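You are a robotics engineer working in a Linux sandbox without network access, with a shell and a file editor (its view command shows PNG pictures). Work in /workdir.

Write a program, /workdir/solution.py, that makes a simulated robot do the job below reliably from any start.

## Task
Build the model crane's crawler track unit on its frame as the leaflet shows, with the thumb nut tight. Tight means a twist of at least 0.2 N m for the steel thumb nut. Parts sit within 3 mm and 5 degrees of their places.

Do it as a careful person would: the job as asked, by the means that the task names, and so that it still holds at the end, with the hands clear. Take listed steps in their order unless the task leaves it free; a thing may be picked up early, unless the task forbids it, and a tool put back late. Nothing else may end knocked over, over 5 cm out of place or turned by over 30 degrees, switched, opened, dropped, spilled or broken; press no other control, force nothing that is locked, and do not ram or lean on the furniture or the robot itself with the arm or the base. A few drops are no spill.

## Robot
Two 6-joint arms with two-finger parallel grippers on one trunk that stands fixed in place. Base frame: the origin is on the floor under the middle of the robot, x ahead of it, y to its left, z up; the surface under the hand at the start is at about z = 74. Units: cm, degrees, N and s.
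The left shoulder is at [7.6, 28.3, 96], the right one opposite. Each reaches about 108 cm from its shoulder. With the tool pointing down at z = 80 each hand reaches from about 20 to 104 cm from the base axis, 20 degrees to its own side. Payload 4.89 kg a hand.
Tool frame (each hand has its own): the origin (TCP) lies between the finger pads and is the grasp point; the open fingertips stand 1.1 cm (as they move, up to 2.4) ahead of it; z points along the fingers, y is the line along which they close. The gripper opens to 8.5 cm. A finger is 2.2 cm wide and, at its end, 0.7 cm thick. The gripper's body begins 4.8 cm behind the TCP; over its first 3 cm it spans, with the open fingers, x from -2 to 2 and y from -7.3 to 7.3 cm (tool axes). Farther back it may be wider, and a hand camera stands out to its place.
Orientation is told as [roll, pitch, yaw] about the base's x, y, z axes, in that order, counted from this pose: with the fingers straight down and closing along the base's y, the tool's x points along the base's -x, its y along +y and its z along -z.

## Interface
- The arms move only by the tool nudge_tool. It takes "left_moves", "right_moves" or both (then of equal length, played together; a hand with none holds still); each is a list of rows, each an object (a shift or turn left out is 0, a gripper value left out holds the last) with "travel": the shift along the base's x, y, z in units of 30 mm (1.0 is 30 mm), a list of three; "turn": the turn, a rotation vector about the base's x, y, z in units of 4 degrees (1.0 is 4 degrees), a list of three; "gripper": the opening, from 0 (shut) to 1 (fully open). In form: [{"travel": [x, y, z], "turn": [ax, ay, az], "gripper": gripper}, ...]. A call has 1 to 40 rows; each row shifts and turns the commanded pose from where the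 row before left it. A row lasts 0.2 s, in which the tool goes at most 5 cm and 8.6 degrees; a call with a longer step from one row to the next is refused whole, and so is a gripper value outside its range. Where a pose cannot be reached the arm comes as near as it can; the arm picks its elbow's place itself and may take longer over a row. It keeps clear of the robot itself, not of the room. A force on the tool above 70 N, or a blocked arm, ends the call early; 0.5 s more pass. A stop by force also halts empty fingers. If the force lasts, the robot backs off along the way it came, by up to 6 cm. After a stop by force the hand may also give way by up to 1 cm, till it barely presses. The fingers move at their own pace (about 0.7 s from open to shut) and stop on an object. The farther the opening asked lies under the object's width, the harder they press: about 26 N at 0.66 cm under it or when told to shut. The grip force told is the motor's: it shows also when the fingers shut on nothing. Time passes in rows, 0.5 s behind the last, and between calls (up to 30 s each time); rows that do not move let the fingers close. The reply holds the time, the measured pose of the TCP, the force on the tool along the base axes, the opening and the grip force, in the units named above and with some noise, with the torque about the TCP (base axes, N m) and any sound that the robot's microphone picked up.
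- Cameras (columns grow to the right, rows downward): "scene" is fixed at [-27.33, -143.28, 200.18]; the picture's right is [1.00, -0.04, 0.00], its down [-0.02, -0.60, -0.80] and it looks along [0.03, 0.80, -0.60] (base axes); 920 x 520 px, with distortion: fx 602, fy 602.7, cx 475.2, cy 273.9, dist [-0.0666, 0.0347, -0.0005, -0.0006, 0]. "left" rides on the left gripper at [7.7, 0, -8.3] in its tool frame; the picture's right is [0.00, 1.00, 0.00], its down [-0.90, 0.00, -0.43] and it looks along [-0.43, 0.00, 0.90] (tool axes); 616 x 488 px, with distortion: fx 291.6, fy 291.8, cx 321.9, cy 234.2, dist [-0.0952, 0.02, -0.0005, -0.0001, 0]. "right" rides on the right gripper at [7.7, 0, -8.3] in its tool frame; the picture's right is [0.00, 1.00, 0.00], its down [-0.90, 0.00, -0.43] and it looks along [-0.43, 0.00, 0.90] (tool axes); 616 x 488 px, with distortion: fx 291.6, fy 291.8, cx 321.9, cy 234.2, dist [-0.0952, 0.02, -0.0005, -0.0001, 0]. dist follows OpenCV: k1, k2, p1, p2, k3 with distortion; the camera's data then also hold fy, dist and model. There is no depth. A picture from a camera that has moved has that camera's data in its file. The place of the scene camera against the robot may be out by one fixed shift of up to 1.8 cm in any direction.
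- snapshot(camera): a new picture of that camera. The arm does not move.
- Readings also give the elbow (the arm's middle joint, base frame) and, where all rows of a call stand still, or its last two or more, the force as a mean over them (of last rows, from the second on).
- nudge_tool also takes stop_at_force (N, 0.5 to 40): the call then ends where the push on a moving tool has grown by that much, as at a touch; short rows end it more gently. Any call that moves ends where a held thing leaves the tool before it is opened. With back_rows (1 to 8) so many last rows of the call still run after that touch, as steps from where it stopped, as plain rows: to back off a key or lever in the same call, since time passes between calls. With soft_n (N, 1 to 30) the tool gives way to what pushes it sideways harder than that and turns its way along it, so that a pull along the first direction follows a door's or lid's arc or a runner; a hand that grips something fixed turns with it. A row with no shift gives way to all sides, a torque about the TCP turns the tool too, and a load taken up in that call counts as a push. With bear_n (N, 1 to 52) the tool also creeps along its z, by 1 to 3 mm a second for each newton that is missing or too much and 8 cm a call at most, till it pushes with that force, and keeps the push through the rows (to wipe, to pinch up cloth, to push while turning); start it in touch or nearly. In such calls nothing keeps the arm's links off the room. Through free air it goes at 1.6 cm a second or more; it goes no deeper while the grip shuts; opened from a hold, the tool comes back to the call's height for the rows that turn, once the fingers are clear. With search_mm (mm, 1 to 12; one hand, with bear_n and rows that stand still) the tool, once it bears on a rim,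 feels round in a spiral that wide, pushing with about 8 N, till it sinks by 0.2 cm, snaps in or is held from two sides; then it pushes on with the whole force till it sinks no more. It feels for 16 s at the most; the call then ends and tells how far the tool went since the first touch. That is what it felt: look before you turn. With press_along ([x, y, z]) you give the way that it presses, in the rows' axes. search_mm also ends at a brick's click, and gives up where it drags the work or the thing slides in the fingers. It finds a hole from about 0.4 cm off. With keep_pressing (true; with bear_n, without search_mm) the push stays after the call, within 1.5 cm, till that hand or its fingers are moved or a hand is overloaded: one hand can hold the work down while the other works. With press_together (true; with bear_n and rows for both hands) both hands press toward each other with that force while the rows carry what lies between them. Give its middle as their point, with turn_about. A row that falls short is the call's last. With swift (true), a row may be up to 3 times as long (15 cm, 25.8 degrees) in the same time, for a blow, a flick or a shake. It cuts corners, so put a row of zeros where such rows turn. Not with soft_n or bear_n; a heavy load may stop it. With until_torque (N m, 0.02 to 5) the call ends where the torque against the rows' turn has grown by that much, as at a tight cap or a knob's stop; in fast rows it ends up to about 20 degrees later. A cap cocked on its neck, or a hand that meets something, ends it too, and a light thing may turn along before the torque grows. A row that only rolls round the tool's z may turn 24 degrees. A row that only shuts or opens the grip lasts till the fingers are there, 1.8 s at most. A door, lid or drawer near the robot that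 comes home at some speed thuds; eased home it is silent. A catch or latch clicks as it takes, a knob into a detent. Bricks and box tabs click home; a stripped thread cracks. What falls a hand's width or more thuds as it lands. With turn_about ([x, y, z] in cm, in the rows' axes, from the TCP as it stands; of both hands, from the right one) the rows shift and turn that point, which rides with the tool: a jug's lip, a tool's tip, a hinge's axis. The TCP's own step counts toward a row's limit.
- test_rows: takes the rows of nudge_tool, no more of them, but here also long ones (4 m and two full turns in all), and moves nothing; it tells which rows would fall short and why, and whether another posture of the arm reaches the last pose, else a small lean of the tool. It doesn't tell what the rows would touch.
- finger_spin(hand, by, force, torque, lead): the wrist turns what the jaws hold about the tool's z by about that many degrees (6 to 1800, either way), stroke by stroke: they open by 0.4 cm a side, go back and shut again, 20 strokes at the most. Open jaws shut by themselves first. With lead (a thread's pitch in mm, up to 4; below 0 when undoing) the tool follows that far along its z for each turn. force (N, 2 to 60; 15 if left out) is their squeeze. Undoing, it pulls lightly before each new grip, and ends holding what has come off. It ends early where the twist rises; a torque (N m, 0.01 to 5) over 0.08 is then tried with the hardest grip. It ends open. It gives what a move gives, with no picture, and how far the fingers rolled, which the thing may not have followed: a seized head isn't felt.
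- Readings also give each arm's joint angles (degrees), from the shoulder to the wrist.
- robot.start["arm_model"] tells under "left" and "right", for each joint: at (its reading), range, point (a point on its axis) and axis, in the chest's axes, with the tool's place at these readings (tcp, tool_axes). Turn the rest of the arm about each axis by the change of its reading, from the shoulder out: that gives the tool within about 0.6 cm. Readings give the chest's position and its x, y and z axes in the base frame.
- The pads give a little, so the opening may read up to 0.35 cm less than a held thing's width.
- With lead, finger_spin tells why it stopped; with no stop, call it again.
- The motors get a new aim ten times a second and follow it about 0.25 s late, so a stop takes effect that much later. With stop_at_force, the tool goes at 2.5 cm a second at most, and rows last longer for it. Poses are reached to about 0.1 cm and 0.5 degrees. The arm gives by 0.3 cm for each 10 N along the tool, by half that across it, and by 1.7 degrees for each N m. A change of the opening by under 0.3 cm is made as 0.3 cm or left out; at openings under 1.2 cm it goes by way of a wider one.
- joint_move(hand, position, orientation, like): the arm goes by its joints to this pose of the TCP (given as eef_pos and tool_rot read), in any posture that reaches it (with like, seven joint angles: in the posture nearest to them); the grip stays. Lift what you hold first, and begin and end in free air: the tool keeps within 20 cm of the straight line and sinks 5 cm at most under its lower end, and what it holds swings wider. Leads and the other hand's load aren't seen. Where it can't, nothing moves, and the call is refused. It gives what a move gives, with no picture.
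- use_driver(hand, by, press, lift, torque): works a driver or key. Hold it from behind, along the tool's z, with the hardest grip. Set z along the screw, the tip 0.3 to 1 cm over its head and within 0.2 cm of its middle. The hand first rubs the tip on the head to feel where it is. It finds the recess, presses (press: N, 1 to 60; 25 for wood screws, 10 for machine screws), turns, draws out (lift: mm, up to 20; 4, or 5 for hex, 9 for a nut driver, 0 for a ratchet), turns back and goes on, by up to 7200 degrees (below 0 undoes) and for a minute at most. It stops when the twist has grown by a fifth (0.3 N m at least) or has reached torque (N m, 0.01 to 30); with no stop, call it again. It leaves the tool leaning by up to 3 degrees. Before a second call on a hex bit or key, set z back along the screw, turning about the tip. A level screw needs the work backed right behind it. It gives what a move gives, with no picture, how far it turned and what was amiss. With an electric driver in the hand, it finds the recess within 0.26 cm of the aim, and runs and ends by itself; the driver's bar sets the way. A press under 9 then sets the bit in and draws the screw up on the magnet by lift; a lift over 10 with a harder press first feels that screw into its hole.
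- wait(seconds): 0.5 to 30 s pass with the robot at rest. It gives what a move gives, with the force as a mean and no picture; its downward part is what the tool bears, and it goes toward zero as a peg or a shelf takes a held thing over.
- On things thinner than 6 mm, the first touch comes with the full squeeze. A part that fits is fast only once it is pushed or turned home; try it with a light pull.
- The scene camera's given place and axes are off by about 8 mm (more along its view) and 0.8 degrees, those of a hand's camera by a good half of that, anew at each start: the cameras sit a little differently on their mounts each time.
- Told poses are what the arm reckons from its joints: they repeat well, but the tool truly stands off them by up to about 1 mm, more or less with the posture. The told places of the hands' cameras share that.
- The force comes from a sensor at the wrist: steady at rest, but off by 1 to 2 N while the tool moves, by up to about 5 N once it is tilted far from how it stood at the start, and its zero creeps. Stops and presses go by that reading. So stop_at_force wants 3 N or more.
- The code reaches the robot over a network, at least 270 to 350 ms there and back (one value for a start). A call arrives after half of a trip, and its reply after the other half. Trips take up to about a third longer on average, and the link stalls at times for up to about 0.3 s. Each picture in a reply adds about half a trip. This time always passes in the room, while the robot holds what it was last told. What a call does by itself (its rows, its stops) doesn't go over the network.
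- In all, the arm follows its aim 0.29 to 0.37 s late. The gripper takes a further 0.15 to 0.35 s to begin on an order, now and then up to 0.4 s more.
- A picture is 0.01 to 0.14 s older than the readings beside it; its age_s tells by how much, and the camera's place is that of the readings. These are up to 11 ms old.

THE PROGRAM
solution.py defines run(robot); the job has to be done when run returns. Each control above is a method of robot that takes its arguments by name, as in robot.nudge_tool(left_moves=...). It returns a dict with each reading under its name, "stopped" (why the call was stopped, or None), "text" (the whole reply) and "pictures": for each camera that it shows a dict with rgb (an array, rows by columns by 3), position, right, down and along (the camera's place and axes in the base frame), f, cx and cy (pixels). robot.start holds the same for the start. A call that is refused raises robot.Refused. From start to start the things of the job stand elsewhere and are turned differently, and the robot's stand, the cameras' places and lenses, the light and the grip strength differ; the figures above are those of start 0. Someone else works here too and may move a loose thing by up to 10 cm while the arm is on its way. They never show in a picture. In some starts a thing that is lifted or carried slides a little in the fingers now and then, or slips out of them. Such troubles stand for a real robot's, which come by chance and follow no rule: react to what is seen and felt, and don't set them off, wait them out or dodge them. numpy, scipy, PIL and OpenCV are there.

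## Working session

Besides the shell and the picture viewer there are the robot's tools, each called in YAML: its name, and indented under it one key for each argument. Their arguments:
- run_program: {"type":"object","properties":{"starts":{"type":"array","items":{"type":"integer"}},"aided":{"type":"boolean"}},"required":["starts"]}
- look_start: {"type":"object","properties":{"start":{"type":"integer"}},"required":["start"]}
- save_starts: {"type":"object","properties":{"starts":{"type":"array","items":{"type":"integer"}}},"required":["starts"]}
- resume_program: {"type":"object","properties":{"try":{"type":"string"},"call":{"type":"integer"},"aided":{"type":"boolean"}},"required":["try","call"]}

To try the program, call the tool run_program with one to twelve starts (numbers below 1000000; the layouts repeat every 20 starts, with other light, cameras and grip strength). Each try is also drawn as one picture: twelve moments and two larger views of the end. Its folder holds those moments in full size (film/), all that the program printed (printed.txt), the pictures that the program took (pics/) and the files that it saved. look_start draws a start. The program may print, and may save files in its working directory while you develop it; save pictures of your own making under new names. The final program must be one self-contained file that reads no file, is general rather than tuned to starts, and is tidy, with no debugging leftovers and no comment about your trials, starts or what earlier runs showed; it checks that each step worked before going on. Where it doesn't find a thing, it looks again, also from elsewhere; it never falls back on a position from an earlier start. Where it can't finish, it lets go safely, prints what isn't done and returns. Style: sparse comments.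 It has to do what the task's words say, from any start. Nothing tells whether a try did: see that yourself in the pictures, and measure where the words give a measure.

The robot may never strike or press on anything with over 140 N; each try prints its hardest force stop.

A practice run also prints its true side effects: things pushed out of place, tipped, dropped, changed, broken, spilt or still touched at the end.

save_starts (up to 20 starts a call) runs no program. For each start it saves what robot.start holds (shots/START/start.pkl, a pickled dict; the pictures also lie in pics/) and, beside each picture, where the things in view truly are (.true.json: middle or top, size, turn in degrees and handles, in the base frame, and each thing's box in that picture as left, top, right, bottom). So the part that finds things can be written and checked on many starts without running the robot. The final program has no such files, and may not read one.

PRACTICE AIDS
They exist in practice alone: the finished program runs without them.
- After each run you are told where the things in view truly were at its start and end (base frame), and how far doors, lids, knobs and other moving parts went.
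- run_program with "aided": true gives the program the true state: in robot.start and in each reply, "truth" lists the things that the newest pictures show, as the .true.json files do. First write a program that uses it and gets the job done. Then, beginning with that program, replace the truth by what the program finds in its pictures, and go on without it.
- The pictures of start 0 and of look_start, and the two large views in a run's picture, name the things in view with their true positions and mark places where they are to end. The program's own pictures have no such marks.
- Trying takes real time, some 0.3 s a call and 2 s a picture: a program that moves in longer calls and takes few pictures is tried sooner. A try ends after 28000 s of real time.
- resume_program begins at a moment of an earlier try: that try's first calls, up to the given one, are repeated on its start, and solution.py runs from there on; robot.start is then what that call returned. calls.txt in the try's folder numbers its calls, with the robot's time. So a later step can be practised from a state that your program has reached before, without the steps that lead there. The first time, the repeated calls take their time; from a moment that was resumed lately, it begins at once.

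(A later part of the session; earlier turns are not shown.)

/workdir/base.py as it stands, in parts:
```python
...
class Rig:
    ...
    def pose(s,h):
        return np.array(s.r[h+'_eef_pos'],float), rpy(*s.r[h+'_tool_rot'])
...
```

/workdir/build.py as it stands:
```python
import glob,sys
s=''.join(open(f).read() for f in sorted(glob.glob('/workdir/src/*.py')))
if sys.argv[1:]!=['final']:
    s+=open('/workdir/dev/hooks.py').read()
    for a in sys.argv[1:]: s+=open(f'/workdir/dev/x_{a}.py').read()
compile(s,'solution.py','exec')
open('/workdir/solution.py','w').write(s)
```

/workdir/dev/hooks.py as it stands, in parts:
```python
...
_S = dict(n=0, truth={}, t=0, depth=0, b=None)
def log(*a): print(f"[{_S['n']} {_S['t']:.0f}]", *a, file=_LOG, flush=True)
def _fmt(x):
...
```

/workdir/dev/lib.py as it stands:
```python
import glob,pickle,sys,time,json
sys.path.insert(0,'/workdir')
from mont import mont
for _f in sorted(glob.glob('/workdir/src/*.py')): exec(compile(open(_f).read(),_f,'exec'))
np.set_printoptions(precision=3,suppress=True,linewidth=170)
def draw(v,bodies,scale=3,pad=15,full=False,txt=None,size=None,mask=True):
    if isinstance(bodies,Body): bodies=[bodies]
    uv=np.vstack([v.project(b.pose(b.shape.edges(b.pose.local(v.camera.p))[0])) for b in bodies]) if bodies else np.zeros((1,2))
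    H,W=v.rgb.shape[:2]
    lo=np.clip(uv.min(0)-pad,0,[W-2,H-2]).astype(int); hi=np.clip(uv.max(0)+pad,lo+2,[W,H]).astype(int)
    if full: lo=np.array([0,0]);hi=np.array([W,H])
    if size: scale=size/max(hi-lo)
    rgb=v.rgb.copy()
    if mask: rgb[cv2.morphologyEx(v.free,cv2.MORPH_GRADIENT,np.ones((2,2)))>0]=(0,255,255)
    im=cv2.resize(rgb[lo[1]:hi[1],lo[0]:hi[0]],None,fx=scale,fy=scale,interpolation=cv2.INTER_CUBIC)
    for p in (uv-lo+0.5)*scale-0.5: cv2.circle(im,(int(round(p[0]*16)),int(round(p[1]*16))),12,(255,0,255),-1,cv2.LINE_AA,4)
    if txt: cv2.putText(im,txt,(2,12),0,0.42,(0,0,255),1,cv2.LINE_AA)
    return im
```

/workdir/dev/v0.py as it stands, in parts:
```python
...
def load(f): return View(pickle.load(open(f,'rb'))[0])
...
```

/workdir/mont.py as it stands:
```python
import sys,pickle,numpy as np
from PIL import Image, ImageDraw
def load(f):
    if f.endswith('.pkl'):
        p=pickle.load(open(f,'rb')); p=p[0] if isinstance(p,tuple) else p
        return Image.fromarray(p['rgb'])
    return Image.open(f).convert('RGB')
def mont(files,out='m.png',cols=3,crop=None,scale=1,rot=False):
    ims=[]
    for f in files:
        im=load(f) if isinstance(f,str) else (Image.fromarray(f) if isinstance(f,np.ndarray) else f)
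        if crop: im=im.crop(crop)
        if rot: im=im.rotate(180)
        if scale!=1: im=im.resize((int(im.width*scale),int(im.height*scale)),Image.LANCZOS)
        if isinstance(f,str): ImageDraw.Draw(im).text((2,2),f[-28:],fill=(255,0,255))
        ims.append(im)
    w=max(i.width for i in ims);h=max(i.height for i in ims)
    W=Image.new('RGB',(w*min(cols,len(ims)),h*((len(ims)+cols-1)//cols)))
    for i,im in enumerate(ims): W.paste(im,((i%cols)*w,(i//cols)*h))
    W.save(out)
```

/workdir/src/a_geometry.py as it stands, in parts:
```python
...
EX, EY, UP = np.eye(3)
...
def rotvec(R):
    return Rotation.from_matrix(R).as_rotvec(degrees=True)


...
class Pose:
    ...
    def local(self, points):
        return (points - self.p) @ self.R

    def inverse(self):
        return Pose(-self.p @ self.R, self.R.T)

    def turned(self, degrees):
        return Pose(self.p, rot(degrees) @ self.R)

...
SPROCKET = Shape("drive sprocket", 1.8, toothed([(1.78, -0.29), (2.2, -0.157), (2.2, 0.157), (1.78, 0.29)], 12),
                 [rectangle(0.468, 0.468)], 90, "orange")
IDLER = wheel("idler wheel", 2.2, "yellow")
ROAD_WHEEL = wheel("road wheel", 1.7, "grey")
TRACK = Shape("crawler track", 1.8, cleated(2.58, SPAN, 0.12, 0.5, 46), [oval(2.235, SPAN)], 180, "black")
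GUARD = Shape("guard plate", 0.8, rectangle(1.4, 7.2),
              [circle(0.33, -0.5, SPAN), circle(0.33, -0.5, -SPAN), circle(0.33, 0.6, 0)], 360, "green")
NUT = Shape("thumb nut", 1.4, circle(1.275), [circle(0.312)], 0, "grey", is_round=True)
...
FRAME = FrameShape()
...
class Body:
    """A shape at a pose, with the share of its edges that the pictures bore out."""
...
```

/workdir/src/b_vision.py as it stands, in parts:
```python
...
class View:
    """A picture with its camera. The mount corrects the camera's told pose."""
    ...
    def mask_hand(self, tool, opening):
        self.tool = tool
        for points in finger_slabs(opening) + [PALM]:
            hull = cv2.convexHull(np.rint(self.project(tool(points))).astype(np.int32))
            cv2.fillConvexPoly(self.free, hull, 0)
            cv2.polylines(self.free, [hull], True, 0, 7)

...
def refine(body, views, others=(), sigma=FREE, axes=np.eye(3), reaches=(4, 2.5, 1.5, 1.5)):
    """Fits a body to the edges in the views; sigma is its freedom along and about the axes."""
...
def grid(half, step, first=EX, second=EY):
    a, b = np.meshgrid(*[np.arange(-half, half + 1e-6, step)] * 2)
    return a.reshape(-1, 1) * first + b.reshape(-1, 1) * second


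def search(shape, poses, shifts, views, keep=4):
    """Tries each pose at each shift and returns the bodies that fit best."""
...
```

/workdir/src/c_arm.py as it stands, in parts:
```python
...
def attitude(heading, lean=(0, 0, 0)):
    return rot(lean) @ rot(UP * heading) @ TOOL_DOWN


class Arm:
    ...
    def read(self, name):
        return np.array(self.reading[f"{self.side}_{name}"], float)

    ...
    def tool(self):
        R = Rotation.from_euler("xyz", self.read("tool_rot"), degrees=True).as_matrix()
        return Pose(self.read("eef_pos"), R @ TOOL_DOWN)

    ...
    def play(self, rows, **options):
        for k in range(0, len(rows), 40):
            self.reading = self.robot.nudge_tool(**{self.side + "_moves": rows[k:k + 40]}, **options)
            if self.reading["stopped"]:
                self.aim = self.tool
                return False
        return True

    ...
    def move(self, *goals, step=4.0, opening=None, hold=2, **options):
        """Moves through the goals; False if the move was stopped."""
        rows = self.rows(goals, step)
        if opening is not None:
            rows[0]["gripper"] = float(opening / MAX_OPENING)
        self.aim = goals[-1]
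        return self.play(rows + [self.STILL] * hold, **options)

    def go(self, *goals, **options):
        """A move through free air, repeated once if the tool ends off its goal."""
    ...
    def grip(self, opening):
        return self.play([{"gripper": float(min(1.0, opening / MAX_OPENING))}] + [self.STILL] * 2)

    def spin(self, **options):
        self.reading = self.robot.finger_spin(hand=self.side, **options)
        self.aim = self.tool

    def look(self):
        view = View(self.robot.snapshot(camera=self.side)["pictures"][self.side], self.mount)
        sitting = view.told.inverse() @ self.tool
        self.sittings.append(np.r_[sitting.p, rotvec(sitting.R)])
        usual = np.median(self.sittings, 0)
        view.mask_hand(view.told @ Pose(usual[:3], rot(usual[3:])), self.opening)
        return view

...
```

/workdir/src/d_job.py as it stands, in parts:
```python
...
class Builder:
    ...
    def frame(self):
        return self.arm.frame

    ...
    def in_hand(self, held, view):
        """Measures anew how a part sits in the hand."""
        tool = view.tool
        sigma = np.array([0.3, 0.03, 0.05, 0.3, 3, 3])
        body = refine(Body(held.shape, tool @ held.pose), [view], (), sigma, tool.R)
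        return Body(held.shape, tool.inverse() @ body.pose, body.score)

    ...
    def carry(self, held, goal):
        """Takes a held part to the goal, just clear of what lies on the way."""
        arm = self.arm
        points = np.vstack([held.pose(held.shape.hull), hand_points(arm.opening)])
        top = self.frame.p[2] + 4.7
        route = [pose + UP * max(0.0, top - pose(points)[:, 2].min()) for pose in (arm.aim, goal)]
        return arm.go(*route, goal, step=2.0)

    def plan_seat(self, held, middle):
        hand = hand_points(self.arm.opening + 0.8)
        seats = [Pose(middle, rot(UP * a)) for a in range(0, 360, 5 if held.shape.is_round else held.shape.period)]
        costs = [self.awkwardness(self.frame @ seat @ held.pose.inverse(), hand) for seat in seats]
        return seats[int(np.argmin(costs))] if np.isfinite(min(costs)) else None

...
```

```bash
cd /workdir; cat > sh.sh <<'E'
#!/bin/bash
# show log range: sh.sh run from to
awk -v a=$2 -v b=$3 '{n=substr($1,2)+0} n>=a&&n<=b' /workdir/runs/$1*/log.txt | sed "s/  */ /g; s/, /,/g; s/ \. nudge//; s/'//g; s/stop_at_force/saf/"
E
chmod +x sh.sh; ./sh.sh 004 0 400 | grep -E "calibrate|spot"; ./sh.sh 004 34 84 | grep -v -E "track frame.*s=0.[0-9]+ *XX|look"| sed 's/ M \[[^]]*\]//' | tail -62
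```

```text
[3 6] spot_frame -> track frame [57.155 -3.405 75.055] n=[ 0. -0.] yaw=-0.2 s=0.95 
[18 39] calibrate -> ([-0.16 0.341 -0.645] n=[0.1 0.4] yaw=-0.2,track frame [57.421 -3.547 75.907] n=[0.1 0. ] yaw=0.0 s=0.86) 
[18 39] calibrate -> ([-0.154 0.34 -0.641] n=[0.1 0.4] yaw=-0.2,track frame [57.422 -3.546 75.9 ] n=[0.1 0. ] yaw=180.0 s=0.65) 
[34 83] calibrate -> ([-0.235 -0.263 0.212] n=[-0.5 -0.2] yaw=-0.2,track frame [57.512 -3.564 75.929] n=[0.1 0. ] yaw=-0.1 s=0.89) 
[34 83] calibrate -> ([-0.202 -0.268 0.21 ] n=[-0.7 -0.2] yaw=-0.1,track frame [57.513 -3.564 75.928] n=[0. 0.] yaw=179.7 s=0.65) 
[36 91] l [51.51,-2.07,82.61] [0.0,-0.1,0.0] F [-0.4,0.3,0.0] w 8.53 0.1 
[38 94] l [48.56,-2.09,83.23] [0.2,-25.0,0.0] F [0.6,0.1,-0.8] w 8.53 0.2 
[39 94] refine -> drive sprocket [48.59 -2.158 76.254] n=[0.1 0.1] yaw=-90.7 s=0.93 
[39 94] refine -> drive sprocket [48.59 -2.157 76.253] n=[0.1 0.1] yaw=-90.7 s=0.93 
[39 94] locate (drive sprocket [48.59 -2.157 76.253] n=[0.1 0.1] yaw=-90.7 s=0.93) -> True 
[39 94] plan_pick (drive sprocket [48.59 -2.157 76.253] n=[0.1 0.1] yaw=-90.7 s=0.93) -> ([48.592 -2.156 77.818] n=[ 0.1 -0.1] yaw=45.7,5.600) 
[40 99] l [48.6,-2.19,80.77] [0.0,0.0,-45.8] F [-0.3,0.4,0.3] w 5.64 0.1 
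[41 99] refine -> drive sprocket [48.578 -2.157 76.251] n=[0.1 0.1] yaw=-90.6 s=0.94 
[42 103] l {saf: 6} [48.6,-2.2,77.78] [0.0,0.0,-45.8] F [-0.6,0.7,0.4] w 5.64 0.1 
[42 103] settle ([48.579 -2.155 77.815] n=[ 0.1 -0.1] yaw=45.7,0.060,2) -> None 
[43 106] l [48.6,-2.2,77.79] [0.0,0.0,-45.7] F [-1.0,0.9,0.8] w 4.37 26.2 
[44 108] l [48.59,-2.2,78.58] [0.0,0.0,-45.7] F [-0.3,0.4,-0.6] w 4.37 26.2 
[45 108] refine -> drive sprocket [48.561 -2.178 77.063] n=[0.2 0.4] yaw=-90.5 s=0.90 
[45 108] in_hand (drive sprocket [0.046 0. 1.529] n=[-0. 0.1] yaw=-44.8 s=1.00,view45) -> drive sprocket [ 0.066 -0.042 1.523] n=[-0.2 0.5] yaw=-44.8 s=0.90 
[45 108] plan_seat (drive sprocket [ 0.066 -0.042 1.523] n=[-0.2 0.5] yaw=-44.8 s=0.90,(0,6.300,0.900)) -> [0. 6.3 0.9] n=[0. 0.] yaw=-90.0 
[46 112] l [57.62,2.67,81.39] [0.6,0.0,-45.3] F [-0.7,0.0,0.1] w 4.37 25.5 
[47 112] refine -> drive sprocket [57.598 2.721 79.913] n=[-0.2 -0.1] yaw=-90.1 s=0.94 
[47 112] in_hand (drive sprocket [ 0.066 -0.042 1.523] n=[-0.2 0.5] yaw=-44.8 s=0.90,view47) -> drive sprocket [ 0.083 -0.036 1.502] n=[-0. 0.4] yaw=-44.8 s=0.94 
[47 112] refine -> track frame [57.494 -3.546 75.928] n=[0.1 0. ] yaw=-0.0 s=0.18 
[48 114] l [57.63,2.67,81.0] [0.6,0.0,-45.3] F [-0.5,1.0,0.4] w 4.37 25.7 
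[49 116] l [57.54,2.68,81.09] [0.2,0.3,-45.3] F [-0.3,0.2,-0.2] w 4.37 26.0 
[50 117] l [57.62,2.78,81.08] [0.6,0.0,-45.3] F [-0.5,0.1,-0.3] w 4.37 25.2 
[51 119] l [57.54,2.7,81.09] [-0.1,0.0,-45.3] F [-0.2,0.8,-0.1] w 4.37 26.1 
[52 121] l [57.59,2.69,81.07] [0.6,0.0,-45.3] F [-0.5,0.7,-0.5] w 4.37 25.7 
[52 121] settle ([57.578 2.713 81.08 ] n=[-0.2 0.3] yaw=45.3,0.020) -> None 
[53 124] l {saf: 5} [57.59,2.66,80.11] [0.6,0.0,-45.3] F [-0.6,0.6,1.0] w 4.37 25.6 stopped in row 13 (left hand): the force on the tool changed by as much as was asked; the commanded pose now lies on the rows line,as far along as the tool got ["stopped in row 13 (left hand): the force on the tool changed by as much as was asked; the commanded pose now lies on the rows line,as far along as the tool got"]
[54 126] l [57.59,2.66,80.11] [0.6,0.0,-45.3] F [-0.6,0.5,0.2] w 4.37 25.6 
[55 130] l {bear_n: 8,search_mm: 2} [57.56,2.65,78.33] [0.2,0.1,-45.4] F [-1.2,0.7,1.5] w 4.37 25.8 stopped in row 10 (left hand): it sank and bears again,or is held from two sides; the commanded pose is now the measured one [the left tool went since the first touch: [-0.06,-0.01,-1.74],stopped in row 10 (left hand): it sank and bears again,or is held from two sides; the commanded pose is now the measured one]
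[56 132] l [57.58,2.65,78.34] [0.2,0.1,-45.4] F [-0.5,0.1,0.3] w 5.15 0.1 
[57 135] l [57.56,2.67,83.29] [0.2,0.1,-45.4] F [-0.6,0.8,-0.6] w 5.15 0.0 
[58 135] refine -> drive sprocket [57.526 2.632 76.837] n=[-0. 0.5] yaw=-90.3 s=0.96 
[60 139] l [69.81,17.28,82.66] [-0.3,0.2,-0.2] F [-0.3,0.0,0.0] w 8.53 0.1 
[62 142] l [66.79,17.34,83.31] [-0.2,-25.0,-0.2] F [0.6,0.2,-0.8] w 8.53 0.1 
[63 142] refine -> idler wheel [66.933 17.212 76.202] n=[-0.2 0.1] yaw=-40.8 s=0.94 
[63 142] refine -> idler wheel [66.93 17.213 76.204] n=[-0.1 0. ] yaw=-40.8 s=0.94 
[63 142] locate (idler wheel [66.93 17.213 76.204] n=[-0.1 0. ] yaw=-40.8 s=0.94) -> True 
[63 142] plan_pick (idler wheel [66.93 17.213 76.204] n=[-0.1 0. ] yaw=-40.8 s=0.94) -> ([66.929 17.214 77.768] n=[-0.1 -0. ] yaw=20.8,5.600) 
[64 147] l [66.94,17.27,80.73] [-0.1,-0.2,-20.7] F [-0.5,0.4,0.2] w 5.64 0.0 
[65 147] refine -> idler wheel [66.939 17.228 76.204] n=[-0.1 0.1] yaw=-40.7 s=0.95 
[66 150] l {saf: 6} [66.9,17.26,77.8] [-0.1,-0.2,-20.7] F [-0.3,0.4,0.4] w 5.64 0.1 
[66 150] settle ([66.938 17.229 77.768] n=[-0.1 -0. ] yaw=20.8,0.060,2) -> None 
[67 153] l [66.9,17.26,77.81] [-0.1,-0.2,-20.7] F [-0.5,0.6,0.5] w 4.31 25.9 
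[68 155] l [66.89,17.26,78.71] [-0.1,-0.2,-20.7] F [-0.2,0.3,-0.7] w 4.31 26.1 
[69 155] refine -> idler wheel [66.897 17.225 77.105] n=[-0.1 0.2] yaw=-40.6 s=0.99 
[69 155] in_hand (idler wheel [-0.042 0. 1.596] n=[ 0.1 -0.1] yaw=-20.0 s=1.00,view69) -> idler wheel [-0.007 -0.041 1.585] n=[-0. 0.1] yaw=-19.9 s=0.99 
[69 155] plan_seat (idler wheel [-0.007 -0.041 1.585] n=[-0. 0.1] yaw=-19.9 s=0.99,(0,-6.300,0.900)) -> [ 0. -6.3 0.9] n=[0. 0.] yaw=-65.0 
[70 161] l [57.48,-9.78,81.55] [-0.2,0.1,-45.0] F [-0.4,-0.2,0.1] w 4.31 25.4 
[71 161] refine -> idler wheel [57.478 -9.817 80.008] n=[0.3 0.1] yaw=-64.9 s=0.99 
[71 161] in_hand (idler wheel [-0.007 -0.041 1.585] n=[-0. 0.1] yaw=-19.9 s=0.99,view71) -> idler wheel [ 0.002 -0.041 1.573] n=[0. 0.1] yaw=-19.9 s=0.99 
[71 161] refine -> track frame [57.539 -3.607 75.939] n=[0. 0.] yaw=-0.2 s=0.88 
[72 164] l [57.46,-9.78,81.22] [-0.2,0.1,-45.0] F [-0.8,0.6,0.5] w 4.31 25.5 
[73 165] l [57.54,-9.87,81.11] [0.2,-0.2,-45.5] F [-0.5,0.3,0.1] w 4.31 25.7 
[74 167] l [57.57,-9.88,81.19] [0.2,-0.3,-45.5] F [-0.6,0.3,-0.2] w 4.31 25.7 
[75 168] l [57.58,-9.88,81.17] [-0.2,0.1,-45.0] F [-0.8,0.2,-0.1] w 4.31 25.4 
[76 170] l [57.45,-9.91,81.2] [0.2,0.5,-45.5] F [-0.3,0.3,-0.5] w 4.31 25.3 
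[76 170] settle ([57.546 -9.881 81.162] n=[-0.1 0. ] yaw=45.3,0.020) -> None 
[77 177] l {saf: 5} [57.49,-9.91,78.43] [0.2,0.4,-45.5] F [-0.1,0.5,1.2] w 4.31 25.2 
[78 179] l [57.49,-9.92,78.31] [0.2,0.4,-45.5] F [0.0,0.4,0.1] w 5.12 0.0 
[79 182] l [57.5,-9.92,83.27] [0.2,0.4,-45.5] F [-0.3,0.7,-0.2] w 5.12 0.1 
[80 182] refine -> idler wheel [57.496 -9.943 76.818] n=[-0.1 0.4] yaw=-65.2 s=0.95 
[82 186] l [53.87,18.68,82.63] [0.1,-0.2,-0.2] F [-0.3,0.3,0.4] w 8.53 0.0 
[84 190] l [50.83,18.7,83.27] [-0.3,-25.1,-0.1] F [0.3,0.4,-0.9] w 8.53 0.0 
```

View /workdir/runs/004_start0/film.png

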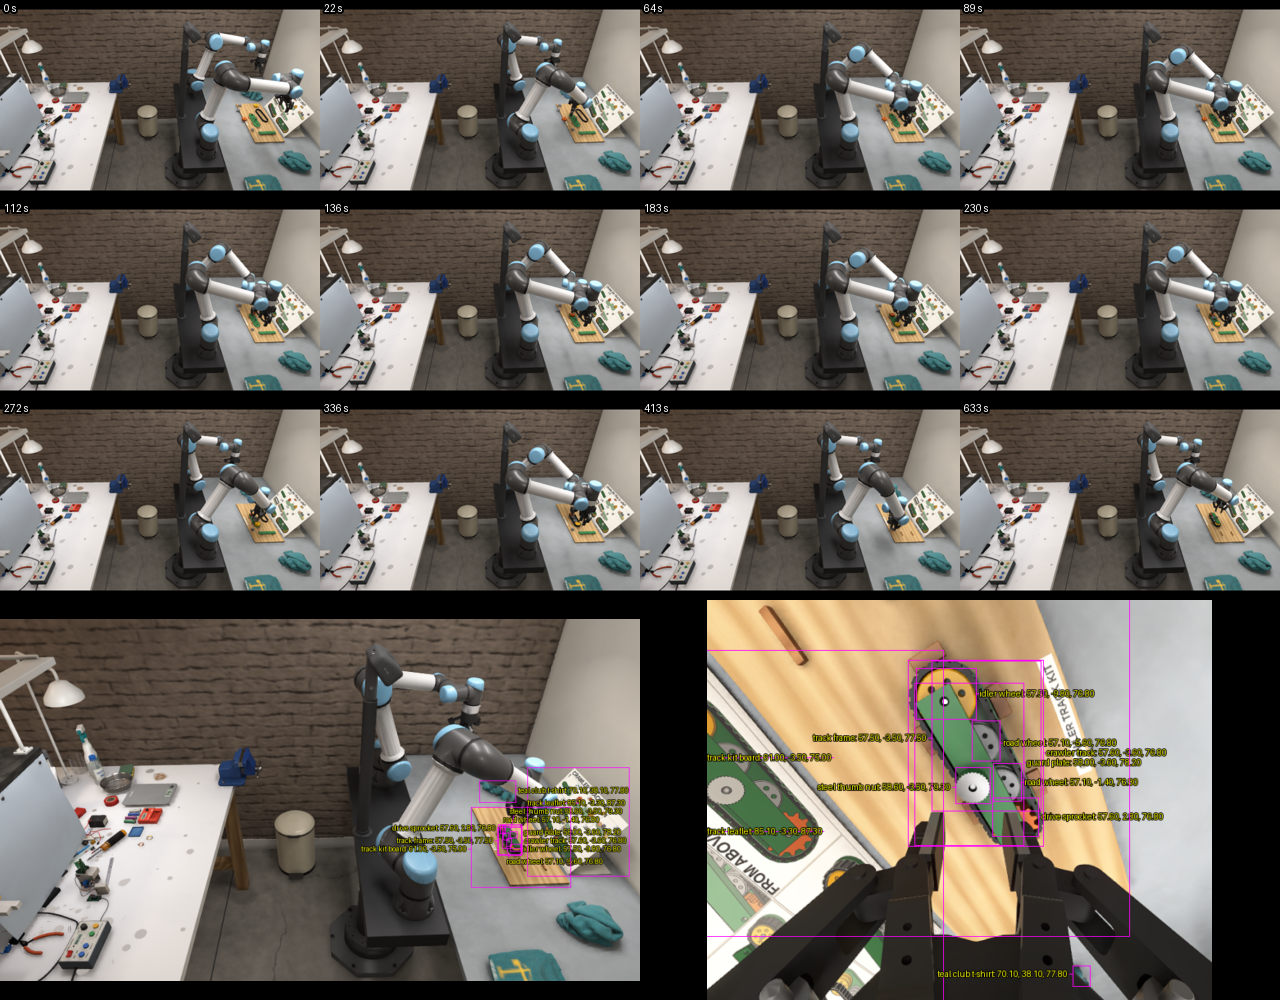

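```bash
cd /workdir; ./sh.sh 004 96 400 | grep -E "saf: [45]|bear|finge|in_hand|track frame|locate"| sed 's/ M \[[^]]*\]//; s/in_hand (.*) ->/in_hand/; s/the commanded pose[^]]*//' | cut -c1-420; ./sh.sh 004 196 400 | tail -4 | cut -c1-200; grep -c look runs/004_start0/log.txt; du -sh runs/004_start0; df -h /workdir | tail -1
```

```text
[101 225] l {saf: 5} [57.0,-1.57,78.55] [-0.1,0.5,-80.1] F [0.1,-0.1,0.6] w 3.32 25.7 stopped in row 23 (left hand): the force on the tool changed by as much as was asked; ]
[110 243] locate (road wheel [47.366 12.179 75.642] n=[-36.5 0.6] yaw=127.5 s=0.79) -> True 
[117 257] in_hand road wheel [-0.007 -0.065 1.631] n=[-1.4 0.6] yaw=132.0 s=0.98 
[119 263] in_hand road wheel [ 0.008 -0.066 1.627] n=[-1.1 0.6] yaw=132.0 s=0.95 
[119 263] refine -> track frame [57.413 -3.584 75.917] n=[0.1 0. ] yaw=-0.0 s=0.88 
[125 278] r {saf: 5} [56.93,-5.65,78.46] [0.5,1.3,78.0] F [0.5,0.1,0.8] w 3.32 25.8 stopped in row 22 (right hand): the force on the tool changed by as much as was asked; ]
[134 296] locate (crawler track [66.629 2.54 76.208] n=[-0.9 -0.1] yaw=5.8 s=0.83) -> True 
[141 312] in_hand crawler track [ 0.022 -0.033 1.444] n=[0.2 0.9] yaw=90.0 s=0.70 
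[143 317] in_hand crawler track [ 0.027 -0.031 1.443] n=[0.2 0.9] yaw=90.0 s=0.71 
[143 317] refine -> track frame [57.484 -3.579 75.943] n=[0.1 0. ] yaw=-0.3 s=0.83 
[149 332] l {saf: 5} [57.49,-3.68,78.37] [0.8,0.0,-90.0] F [-0.9,-0.2,3.3] w 5.42 25.6 
[159 351] locate (guard plate [ 61.925 -20.337 76.396] n=[0.3 0. ] yaw=90.0 s=1.00) -> True 
[166 365] in_hand guard plate [ 0.02 -0.057 2.128] n=[-0.3 0.3] yaw=89.9 s=0.93 
[168 370] in_hand guard plate [-0.014 -0.063 2.163] n=[-0.5 0.3] yaw=90.0 s=0.91 
[168 370] refine -> track frame [57.428 -3.585 75.907] n=[0.1 0. ] yaw=-0.0 s=0.05 
[174 385] r {saf: 5} [57.94,-3.55,80.32] [0.2,0.4,-89.9] F [0.8,0.9,-0.2] w 2.79 26.1 
[182 399] locate (thumb nut [ 50.761 -16.16 76.1 ] n=[0.1 0. ] yaw=107.9 s=0.87) -> True 
[189 413] in_hand thumb nut [ 0.054 -0.066 1.801] n=[ 1.2 -0.1] yaw=79.7 s=0.74 
[191 418] in_hand thumb nut [ 0.057 -0.063 1.799] n=[ 1.2 -0.1] yaw=79.7 s=0.75 
[191 418] refine -> track frame [57.39 -3.591 75.913] n=[0.1 0. ] yaw=-0.2 s=0.34 
[197 428] r {saf: 4} [58.46,-3.46,82.37] [-0.1,-1.0,35.3] F [1.1,0.6,-0.1] w 2.6 25.9 stopped in row 5 (right hand): the force on the tool changed by as much as was asked; ]
[198 493] . finge r {hand: right,by: 1800,lead: 1.0,torque: 0.3} [58.49,-3.51,82.22] [0.9,1.2,-125.5] F [1.0,0.4,-0.2] w 3.88 0.1 [fingers rolled: 1060.0,strokes: 7]
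[200 557] . finge r {hand: right,by: 1800,lead: 1.0,torque: 0.3} [58.5,-3.49,82.09] [1.6,1.4,-125.5] F [0.8,1.0,-0.4] w 3.88 0.0 [fingers rolled: 900.0,strokes: 6]
[202 606] . finge r {hand: right,by: 1800,lead: 1.0,torque: 0.3} [58.54,-3.51,82.11] [-0.5,-1.4,48.7] F [0.7,0.7,-0.4] w 3.97 0.1 the twist at the wrist rose to the torque asked for [fingers rolled: 425.0,strokes: 5,stopped: the twist at the wrist rose to the torque asked for]
[204 627] . finge r {hand: right,by: 1800,lead: 1.0,torque: 0.3} [58.42,-3.51,82.4] [-1.2,-1.3,61.5] F [0.3,0.7,-0.1] w 0.0 21.3 the grip shut on nothing [fingers rolled: 46.0,strokes: 1,stopped: the grip shut on nothing]
[207 632] r [58.39,-3.51,87.33] [-1.2,-1.2,61.5] F [0.9,1.0,-0.2] M [-0.14,0.15,0.02] w 3.29 0.0 
[208 632] look r
[208 632] refine -> thumb nut [58.537 -3.583 79.293] n=[ 0. -1.7] yaw=110.9 s=0.91 
[208 632] cpu 24.262308619
61
57M	runs/004_start0
/dev/vda        252G  1.6G   80G   2% /
```

```bash
cd /workdir; cat > dev/x_grid.py <<'E'
def _run(robot):
    b=Builder(robot); a=b.arms[1]
    P=Pose([57.5,-3.5,90],attitude(0))
    a.go(P)
    def rep(tag,g):
        o=a.tool; log('R',tag,(g.p-P.p).round(2),'->',(o.p-P.p).round(2),rotvec(g.R@P.R.T).round(2),'->',rotvec(o.R@P.R.T).round(1))
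    for k in range(1,10):
        g=P+np.array([0.025*k,0.025*k,0]); a.move(g+UP,g,step=0.5); rep('xy',g)
    for k in range(1,10):
        g=P.turned(np.array([0.15*k,0,0.15*k])); a.move(g+UP,g,step=0.5); rep('rot',g)
    for k in range(1,7):
        g=(P+np.array([0.025*k,0.025*k,0])).turned(UP*0.15*k); a.move(g+UP,g,step=0.5,soft_n=20); rep('soft',g)
E
python3 build.py grid
```

```text
(no output)
```

run_program:
  starts: [0]
  aided: true

```text
start 0: the program ran to its end; ended at 66 s after 25 calls; force stops 0; side effects: none; picture: runs/005_start0/film.png
truly, at the start (base frame, cm): drive sprocket middle [48.6, -2.1, 76.2], turned -91.0 degrees; idler wheel middle [66.9, 17.3, 76.2], turned -41.0 degrees; road wheel middle [51.1, 18.6, 76.2], turned -17.0 degrees; road wheel middle [47.5, 12.2, 75.7], turned 127.0 degrees; crawler track middle [66.6, 2.6, 76.2], turned -84.0 degrees; guard plate middle [62.0, -20.3, 76.4], turned 0.0 degrees; steel thumb nut middle [50.9, -16.1, 76.0], turned 119.0 degrees; teal club t-shirt middle [70.1, 38.1, 77.8], its own corners (two of the hem, then the upper outer ends) [[61.9, 39.4, 74.2], [71.1, 40.8, 74.1], [72.0, 28.1, 74.1], [64.5, 45.7, 74.1]], the middle of its top edge [79.1, 32.2, 74.1], 16% lying open; track frame middle [57.5, -3.5, 77.5], turned -90.0 degrees; track kit board middle [61.0, -3.5, 75.0], turned -90.0 degrees; track leaflet middle [85.1, -3.3, 87.3], turned -90.0 degrees; teal club t-shirt middle [70.4, -50.7, 77.5], its own corners (two of the hem, then the upper outer ends) [[73.0, -55.0, 74.1], [69.3, -51.0, 74.1], [72.9, -39.7, 74.1], [73.8, -47.7, 74.1]], the middle of its top edge [72.3, -48.3, 80.6], 16% lying open
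truly, at the end (base frame, cm): drive sprocket middle [48.6, -2.1, 76.2], turned -91.0 degrees; idler wheel middle [66.9, 17.3, 76.2], turned -41.0 degrees; road wheel middle [51.1, 18.6, 76.2], turned -17.0 degrees; road wheel middle [47.5, 12.2, 75.7], turned 127.0 degrees; crawler track middle [66.6, 2.6, 76.2], turned -84.0 degrees; guard plate middle [62.0, -20.3, 76.4], turned 0.0 degrees; steel thumb nut middle [50.9, -16.1, 76.0], turned 119.0 degrees; track frame middle [57.5, -3.5, 77.5], turned -90.0 degrees; track kit board middle [61.0, -3.5, 75.0], turned -90.0 degrees; teal club t-shirt middle [70.1, 38.1, 77.8], its own corners (two of the hem, then the upper outer ends) [[61.9, 39.4, 74.2], [71.1, 40.8, 74.1], [72.0, 28.1, 74.1], [64.5, 45.7, 74.1]], the middle of its top edge [79.1, 32.2, 74.1], 16% lying open; track leaflet middle [85.1, -3.3, 87.3], turned -90.0 degrees
```

```bash
cd /workdir; ./sh.sh 005 0 400 | grep " R "; ./sh.sh 005 20 20 | cut -c1-400
```

```text
[2 6] R xy [0.02 0.02 0. ] -> [0.03 0.08 0.09] [0. 0. 0.] -> [0. 0.1 0. ]
[3 8] R xy [0.05 0.05 0. ] -> [0.08 0.08 0.08] [0. 0. 0.] -> [0. 0.1 0. ]
[4 11] R xy [0.08 0.08 0. ] -> [0.08 0.12 0.08] [0. 0. 0.] -> [0. 0.1 0. ]
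[5 13] R xy [0.1 0.1 0. ] -> [0.17 0.11 0.09] [0. 0. 0.] -> [0. 0.1 0. ]
[6 16] R xy [0.12 0.12 0. ] -> [0.17 0.22 0.09] [0. 0. 0.] -> [0. 0.1 0. ]
[7 19] R xy [0.15 0.15 0. ] -> [0.17 0.21 0.04] [0. 0. 0.] -> [0. 0.1 0. ]
[8 21] R xy [0.17 0.17 0. ] -> [0.22 0.22 0.07] [0. 0. 0.] -> [0. 0.1 0. ]
[9 24] R xy [0.2 0.2 0. ] -> [0.23 0.28 0.09] [0. 0. 0.] -> [0. 0.1 0. ]
[10 26] R xy [0.23 0.23 0. ] -> [0.28 0.28 0.05] [0. 0. 0.] -> [0. 0.1 0. ]
[11 29] R rot [0. 0. 0.] -> [0.06 0.07 0.05] [0.15 0. 0.15] -> [0. 0.1 0. ]
[12 32] R rot [0. 0. 0.] -> [0.07 0.06 0.08] [0.3 0. 0.3] -> [0.5 0. 0.5]
[13 34] R rot [0. 0. 0.] -> [0.07 0.06 0.01] [0.45 0. 0.45] -> [0.5 0. 0.5]
[14 37] R rot [0. 0. 0.] -> [0.08 0.05 0.07] [0.6 0. 0.6] -> [0.5 0. 0.5]
[15 40] R rot [0. 0. 0.] -> [0.08 0.05 0.07] [0.75 0. 0.75] -> [0.5 0. 0.5]
[16 42] R rot [0. 0. 0.] -> [0.1 0.03 0.08] [0.9 0. 0.9] -> [1. 0. 1.]
[17 45] R rot [0. 0. 0.] -> [0.09 0.03 0.01] [1.05 0. 1.05] -> [1. 0. 1.]
[18 47] R rot [0. 0. 0.] -> [0.09 0.02 0.06] [1.2 0. 1.2] -> [1. 0. 1.]
[19 50] R rot [0. 0. 0.] -> [0.1 0.02 0.07] [1.35 0. 1.35] -> [ 1.5 -0.1 1.5]
[20 53] R soft [0.02 0.02 0. ] -> [0.08 0.09 0.05] [0. 0. 0.15] -> [0.1 0. 0.3]
[21 55] R soft [0.05 0.05 0. ] -> [0.09 0.08 0.06] [0. 0. 0.3] -> [0.1 0. 0.3]
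[22 58] R soft [0.08 0.08 0. ] -> [0.16 0.15 0.03] [0. 0. 0.45] -> [0.1 0. 0.3]
[23 60] R soft [0.1 0.1 0. ] -> [0.16 0.15 0.06] [0. 0. 0.6] -> [0.1 0. 0.3]
[24 63] R soft [0.12 0.12 0. ] -> [0.16 0.21 0.04] [0. 0. 0.75] -> [0.1 0. 0.8]
[25 66] R soft [0.15 0.15 0. ] -> [0.25 0.22 0.08] [0. 0. 0.9] -> [0.1 0. 0.8]
[20 53] r {soft_n: 20} [57.58,-3.41,90.05] [0.1,0.0,0.3] F [0.1,0.2,-0.4] M [-0.04,0.01,0.01] w 8.53 0.0 
[20 53] R soft [0.02 0.02 0. ] -> [0.08 0.09 0.05] [0. 0. 0.15] -> [0.1 0. 0.3]
```

```bash
cd /workdir; cat >> dev/lib.py <<'E'
SH={s.name:s for s in (SPROCKET,IDLER,ROAD_WHEEL,TRACK,GUARD,NUT)}; SH['steel thumb nut']=NUT
def loadv(run,n):
    f=glob.glob(f'/workdir/runs/{run}*/v{n:04d}.pkl')[0] if isinstance(n,int) else n
    d=pickle.load(open(f,'rb')); p=dict(d['pic']); p['rgb']=cv2.imdecode(p['png'],1)
    v=View(p,Pose(*d['mount'])); v.mask_hand(Pose(*d['tool']),d['opening']); v.d=d; v.n=int(f[-8:-4])
    v.frame=Pose(*d['frame']) if d['frame'] else None
    v.loose=[Body(SH[a],Pose(*b)) for a,b in d['loose']]; v.fitted=[Body(SH[a],Pose(*b)) for a,b in d['fitted']]
    return v
def listv(run,fn=None):
    out=[]
    for f in sorted(glob.glob(f'/workdir/runs/{run}*/v*.pkl')):
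        if fn is None or fn in pickle.load(open(f,'rb'))['stack']: out.append(f)
    return out
E
cat > dev/t3.py <<'E'
from lib import *
ims=[]
for n in (191,199,201,203,205):
    v=loadv('004',n)
    b=search(NUT,[v.frame@Pose((1.1,0,z)) for z in np.arange(3,5.5,.05)],grid(0.05,0.05),[v],1)[0]
    b=refine(b,[v],(),np.array([.03,.03,1,1,1,1])); print(n,v.frame.local(b.pose.p),b.score,v.frame.local(v.tool.p),v.d['truth'].get('steel thumb nut'))
    ims.append(cv2.resize(v.rgb[200:400,222:422],None,fx=1.8,fy=1.8,interpolation=cv2.INTER_CUBIC))
mont(ims,'/workdir/m.png',cols=5)
E
cd dev; python3 t3.py
```

```text
191 [1.022 0.072 4.981] 0.7291666666666666 [0.958 0.109 6.842] [{'name': 'steel thumb nut', 'centre': [58.6, -3.4, 80.8], 'size': [2.6, 2.6, 1.4], 'yaw': 127.0, 'tilt': 1, 'foot_top_z': [80.1, 81.6]}]
199 [1.131 0.091 3.827] 0.6756756756756757 [ 1.029 -0.096  6.323] [{'name': 'steel thumb nut', 'centre': [58.6, -3.5, 79.7], 'size': [2.6, 2.6, 1.4], 'yaw': 143.0, 'tilt': 0, 'foot_top_z': [79.0, 80.4]}]
201 [1.149 0.084 3.64 ] 0.7333333333333333 [ 1.03  -0.091  6.176] [{'name': 'steel thumb nut', 'centre': [58.6, -3.5, 79.4], 'size': [2.6, 2.6, 1.4], 'yaw': -36.0, 'tilt': 0, 'foot_top_z': [78.7, 80.1]}]
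203 [ 1.042 -0.062  3.393] 0.7733333333333333 [1.037 0.037 6.187] [{'name': 'steel thumb nut', 'centre': [58.6, -3.5, 79.3], 'size': [2.6, 2.6, 1.4], 'yaw': -54.0, 'tilt': 0, 'foot_top_z': [78.6, 80.0]}]
205 [ 1.118 -0.023  3.665] 0.5666666666666667 [0.915 0.05  6.502] [{'name': 'steel thumb nut', 'centre': [58.6, -3.5, 79.3], 'size': [2.6, 2.6, 1.4], 'yaw': -56.0, 'tilt': 0, 'foot_top_z': [78.6, 80.0]}]
```

View /workdir/m.png

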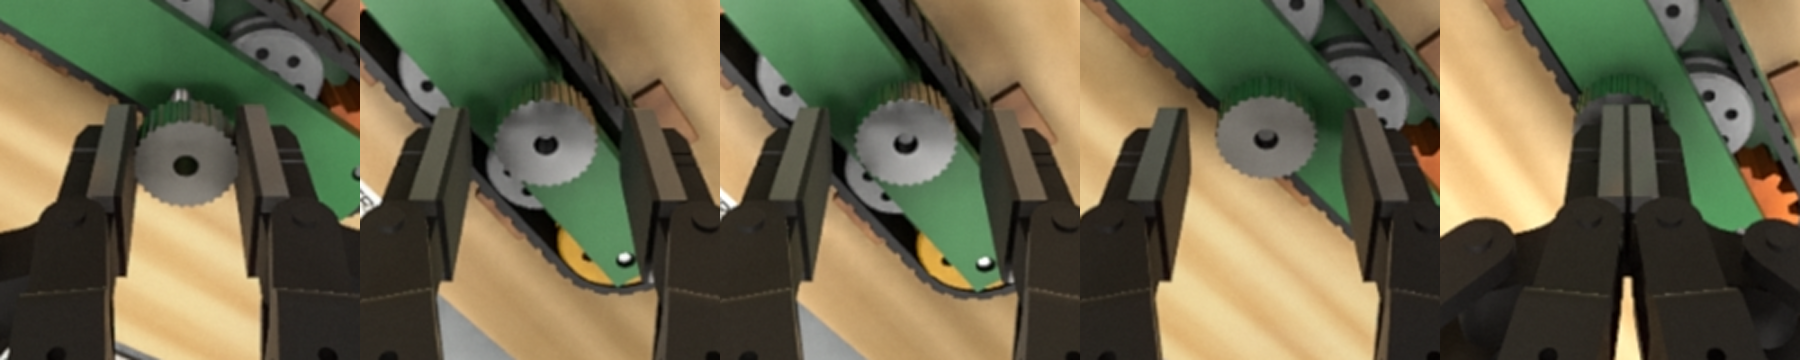

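```bash
cd /workdir
cat > dev/x_offsets.py <<'E'
def _insert(self, held, middle, entry):
    arm, shape = self.arm, held.shape
    seat = self.plan_seat(held, middle)
    rise = entry - (middle[2] - shape.height / 2)
    offs = [(0.1,0,0),(0,-0.1,0),(-0.08,0.08,1.5)] if shape is SPROCKET else [(0.1,0,0),(0,0.1,0),(0,-0.1,0),(0,0,0.6),(-0.1,0.1,0)] if shape is TRACK else [(0.15,0,0),(0,0.1,1.0)] if shape is GUARD else [(0.15,0.1,0)] if middle[1]==2.1 or shape is NUT else []
    self.carry(held, self.frame @ (seat + UP * (rise + 0.6)) @ held.pose.inverse())
    for o in offs+[(0,0,0)]:
        view = arm.look()
        held = self.in_hand(held, view)
        others = self.fitted + [Body(shape, view.tool @ held.pose)]
        frame = refine(Body(FRAME, self.frame), [view], others, np.array([0.05, 0.05, 0.01, 0.02, 0.02, 0.3]), reaches=(3, 2, 1.5))
        home = frame.pose @ (seat+np.array([o[0],o[1],0])).turned(UP*o[2]) @ held.pose.inverse()
        arm.go(home + UP * (rise + 0.25), step=0.2)
        floor = home + UP*(0.5 if shape is NUT else -0.05)
        ok = arm.move(floor, step=0.1, stop_at_force=6)
        log('X', shape.name, o, 'down', ok, (arm.tool.p-home.p).round(2), arm.force)
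        for k in range(2):
            if arm.tool.p[2] > floor.p[2] + 0.25:
                arm.play([arm.STILL] * 10, bear_n=8, search_mm=2)
                arm.aim = arm.tool
                log('X   search', (arm.tool.p-home.p).round(2), arm.force, arm.reading['stopped'][28:110] if arm.reading['stopped'] else None)
        view = arm.look(); held = self.in_hand(held, view)
        log('X   part', _fmt(seat.inverse() @ frame.pose.inverse() @ view.tool @ held.pose), 'hand', _fmt(held))
        if o != (0,0,0):
            arm.move(arm.aim + UP*(home.p[2]+rise+0.6-arm.aim.p[2]), step=0.2, soft_n=3); arm.aim=arm.tool
    if shape is NUT:
        for k in range(8):
            arm.spin(by=400, lead=1.0, torque=0.35)
            view=arm.look()
            log('X spin', arm.reading['fingers rolled'], arm.reading['stopped'], (arm.tool.p-home.p).round(2), arm.read('tool_rot'), _S['last'].get('steel thumb nut'))
            if arm.reading['stopped']: break
    arm.grip(2 * shape.half[0] + 0.7)
    arm.go(arm.aim + UP * 5, step=1.0)
    self.fitted.append(Body(shape, frame.pose @ seat))
Builder.insert=_insert
E
python3 build.py aided offsets
```

```text
(no output)
```

run_program:
  starts: [16,7]
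  aided: true

```text
start 16: the program ran to its end; ended at 743 s after 249 calls; force stops 0; side effects: none; picture: runs/006_start16/film.png
truly, at the start (base frame, cm): drive sprocket middle [50.1, -6.3, 76.2], turned -158.0 degrees; idler wheel middle [68.3, 15.6, 76.2], turned 81.0 degrees; road wheel middle [55.8, 14.3, 76.2], turned 107.0 degrees; road wheel middle [67.5, 21.7, 76.2], turned -58.0 degrees; crawler track middle [68.0, -3.5, 76.2], turned -90.0 degrees; guard plate middle [62.0, -20.3, 76.4], turned 0.0 degrees; steel thumb nut middle [50.6, -16.7, 76.0], turned 15.0 degrees; teal club t-shirt middle [70.4, -50.6, 77.5], its own corners (two of the hem, then the upper outer ends) [[73.1, -54.9, 74.1], [69.3, -51.0, 74.1], [72.9, -39.6, 74.1], [73.8, -47.7, 74.1]], the middle of its top edge [72.3, -48.3, 80.6], 16% lying open; track frame middle [57.5, -3.5, 77.5], turned -90.0 degrees; track kit board middle [61.0, -3.5, 75.0], turned -90.0 degrees; teal club t-shirt middle [70.1, 38.2, 77.8], its own corners (two of the hem, then the upper outer ends) [[61.9, 39.4, 74.2], [71.1, 40.8, 74.1], [72.0, 28.2, 74.1], [64.5, 45.7, 74.1]], the middle of its top edge [79.1, 32.2, 74.1], 16% lying open; track leaflet middle [86.5, -1.9, 87.3], turned -87.0 degrees
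truly, at the end (base frame, cm): drive sprocket middle [57.5, 2.8, 76.8], turned 180.0 degrees; idler wheel middle [57.4, -9.8, 76.8], turned 53.0 degrees; road wheel middle [57.0, -1.4, 76.8], turned 58.0 degrees; road wheel middle [57.0, -5.6, 76.8], turned -140.0 degrees; crawler track middle [57.6, -3.5, 76.8], turned -90.0 degrees; guard plate middle [58.0, -3.5, 78.2], turned -90.0 degrees; steel thumb nut middle [58.6, -3.5, 79.3], turned -9.0 degrees; track frame middle [57.5, -3.5, 77.5], turned -90.0 degrees; track kit board middle [61.0, -3.5, 75.0], turned -90.0 degrees; track leaflet middle [86.5, -1.9, 87.3], turned -87.0 degrees; teal club t-shirt middle [70.1, 38.2, 77.8], its own corners (two of the hem, then the upper outer ends) [[61.9, 39.4, 74.2], [71.1, 40.8, 74.1], [72.0, 28.2, 74.1], [64.5, 45.7, 74.1]], the middle of its top edge [79.1, 32.2, 74.1], 16% lying open

start 7: the program ran to its end; ended at 776 s after 246 calls; force stops 0; side effects: none; picture: runs/006_start7/film.png
truly, at the start (base frame, cm): drive sprocket middle [60.6, -18.2, 76.2], turned 178.0 degrees; idler wheel middle [72.0, 12.0, 76.2], turned -90.0 degrees; road wheel middle [59.5, 13.9, 76.2], turned -46.0 degrees; road wheel middle [76.2, 18.6, 76.2], turned 77.0 degrees; crawler track middle [78.0, -3.5, 76.2], turned -90.0 degrees; guard plate middle [72.0, -20.3, 76.4], turned 0.0 degrees; steel thumb nut middle [60.8, -9.3, 76.0], turned -47.0 degrees; teal club t-shirt middle [80.1, 38.2, 77.8], its own corners (two of the hem, then the upper outer ends) [[71.9, 39.5, 74.2], [81.1, 40.9, 74.1], [82.0, 28.2, 74.1], [74.5, 45.7, 74.1]], the middle of its top edge [89.1, 32.2, 74.1], 16% lying open; track frame middle [67.5, -3.5, 77.5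], turned -90.0 degrees; track kit board middle [71.0, -3.5, 75.0], turned -90.0 degrees
truly, at the end (base frame, cm): drive sprocket middle [67.4, 2.8, 76.8], turned -90.0 degrees; idler wheel middle [67.5, -9.8, 76.8], turned -109.0 degrees; road wheel middle [67.0, -1.4, 76.8], turned -100.0 degrees; road wheel middle [67.0, -5.6, 76.8], turned 0.0 degrees; crawler track middle [67.5, -3.5, 76.8], turned -90.0 degrees; guard plate middle [68.0, -3.5, 78.2], turned -90.0 degrees; steel thumb nut middle [68.6, -3.5, 79.3], turned -82.0 degrees; track frame middle [67.5, -3.5, 77.5], turned -90.0 degrees; track kit board middle [71.0, -3.5, 75.0], turned -90.0 degrees; track leaflet middle [98.0, -13.0, 87.3], turned -89.0 degrees; teal club t-shirt middle [80.1, 38.2, 77.8], its own corners (two of the hem, then the upper outer ends) [[71.9, 39.5, 74.2], [81.1, 40.9, 74.1], [82.0, 28.2, 74.1], [74.5, 45.7, 74.1]], the middle of its top edge [89.1, 32.2, 74.1], 16% lying open
```

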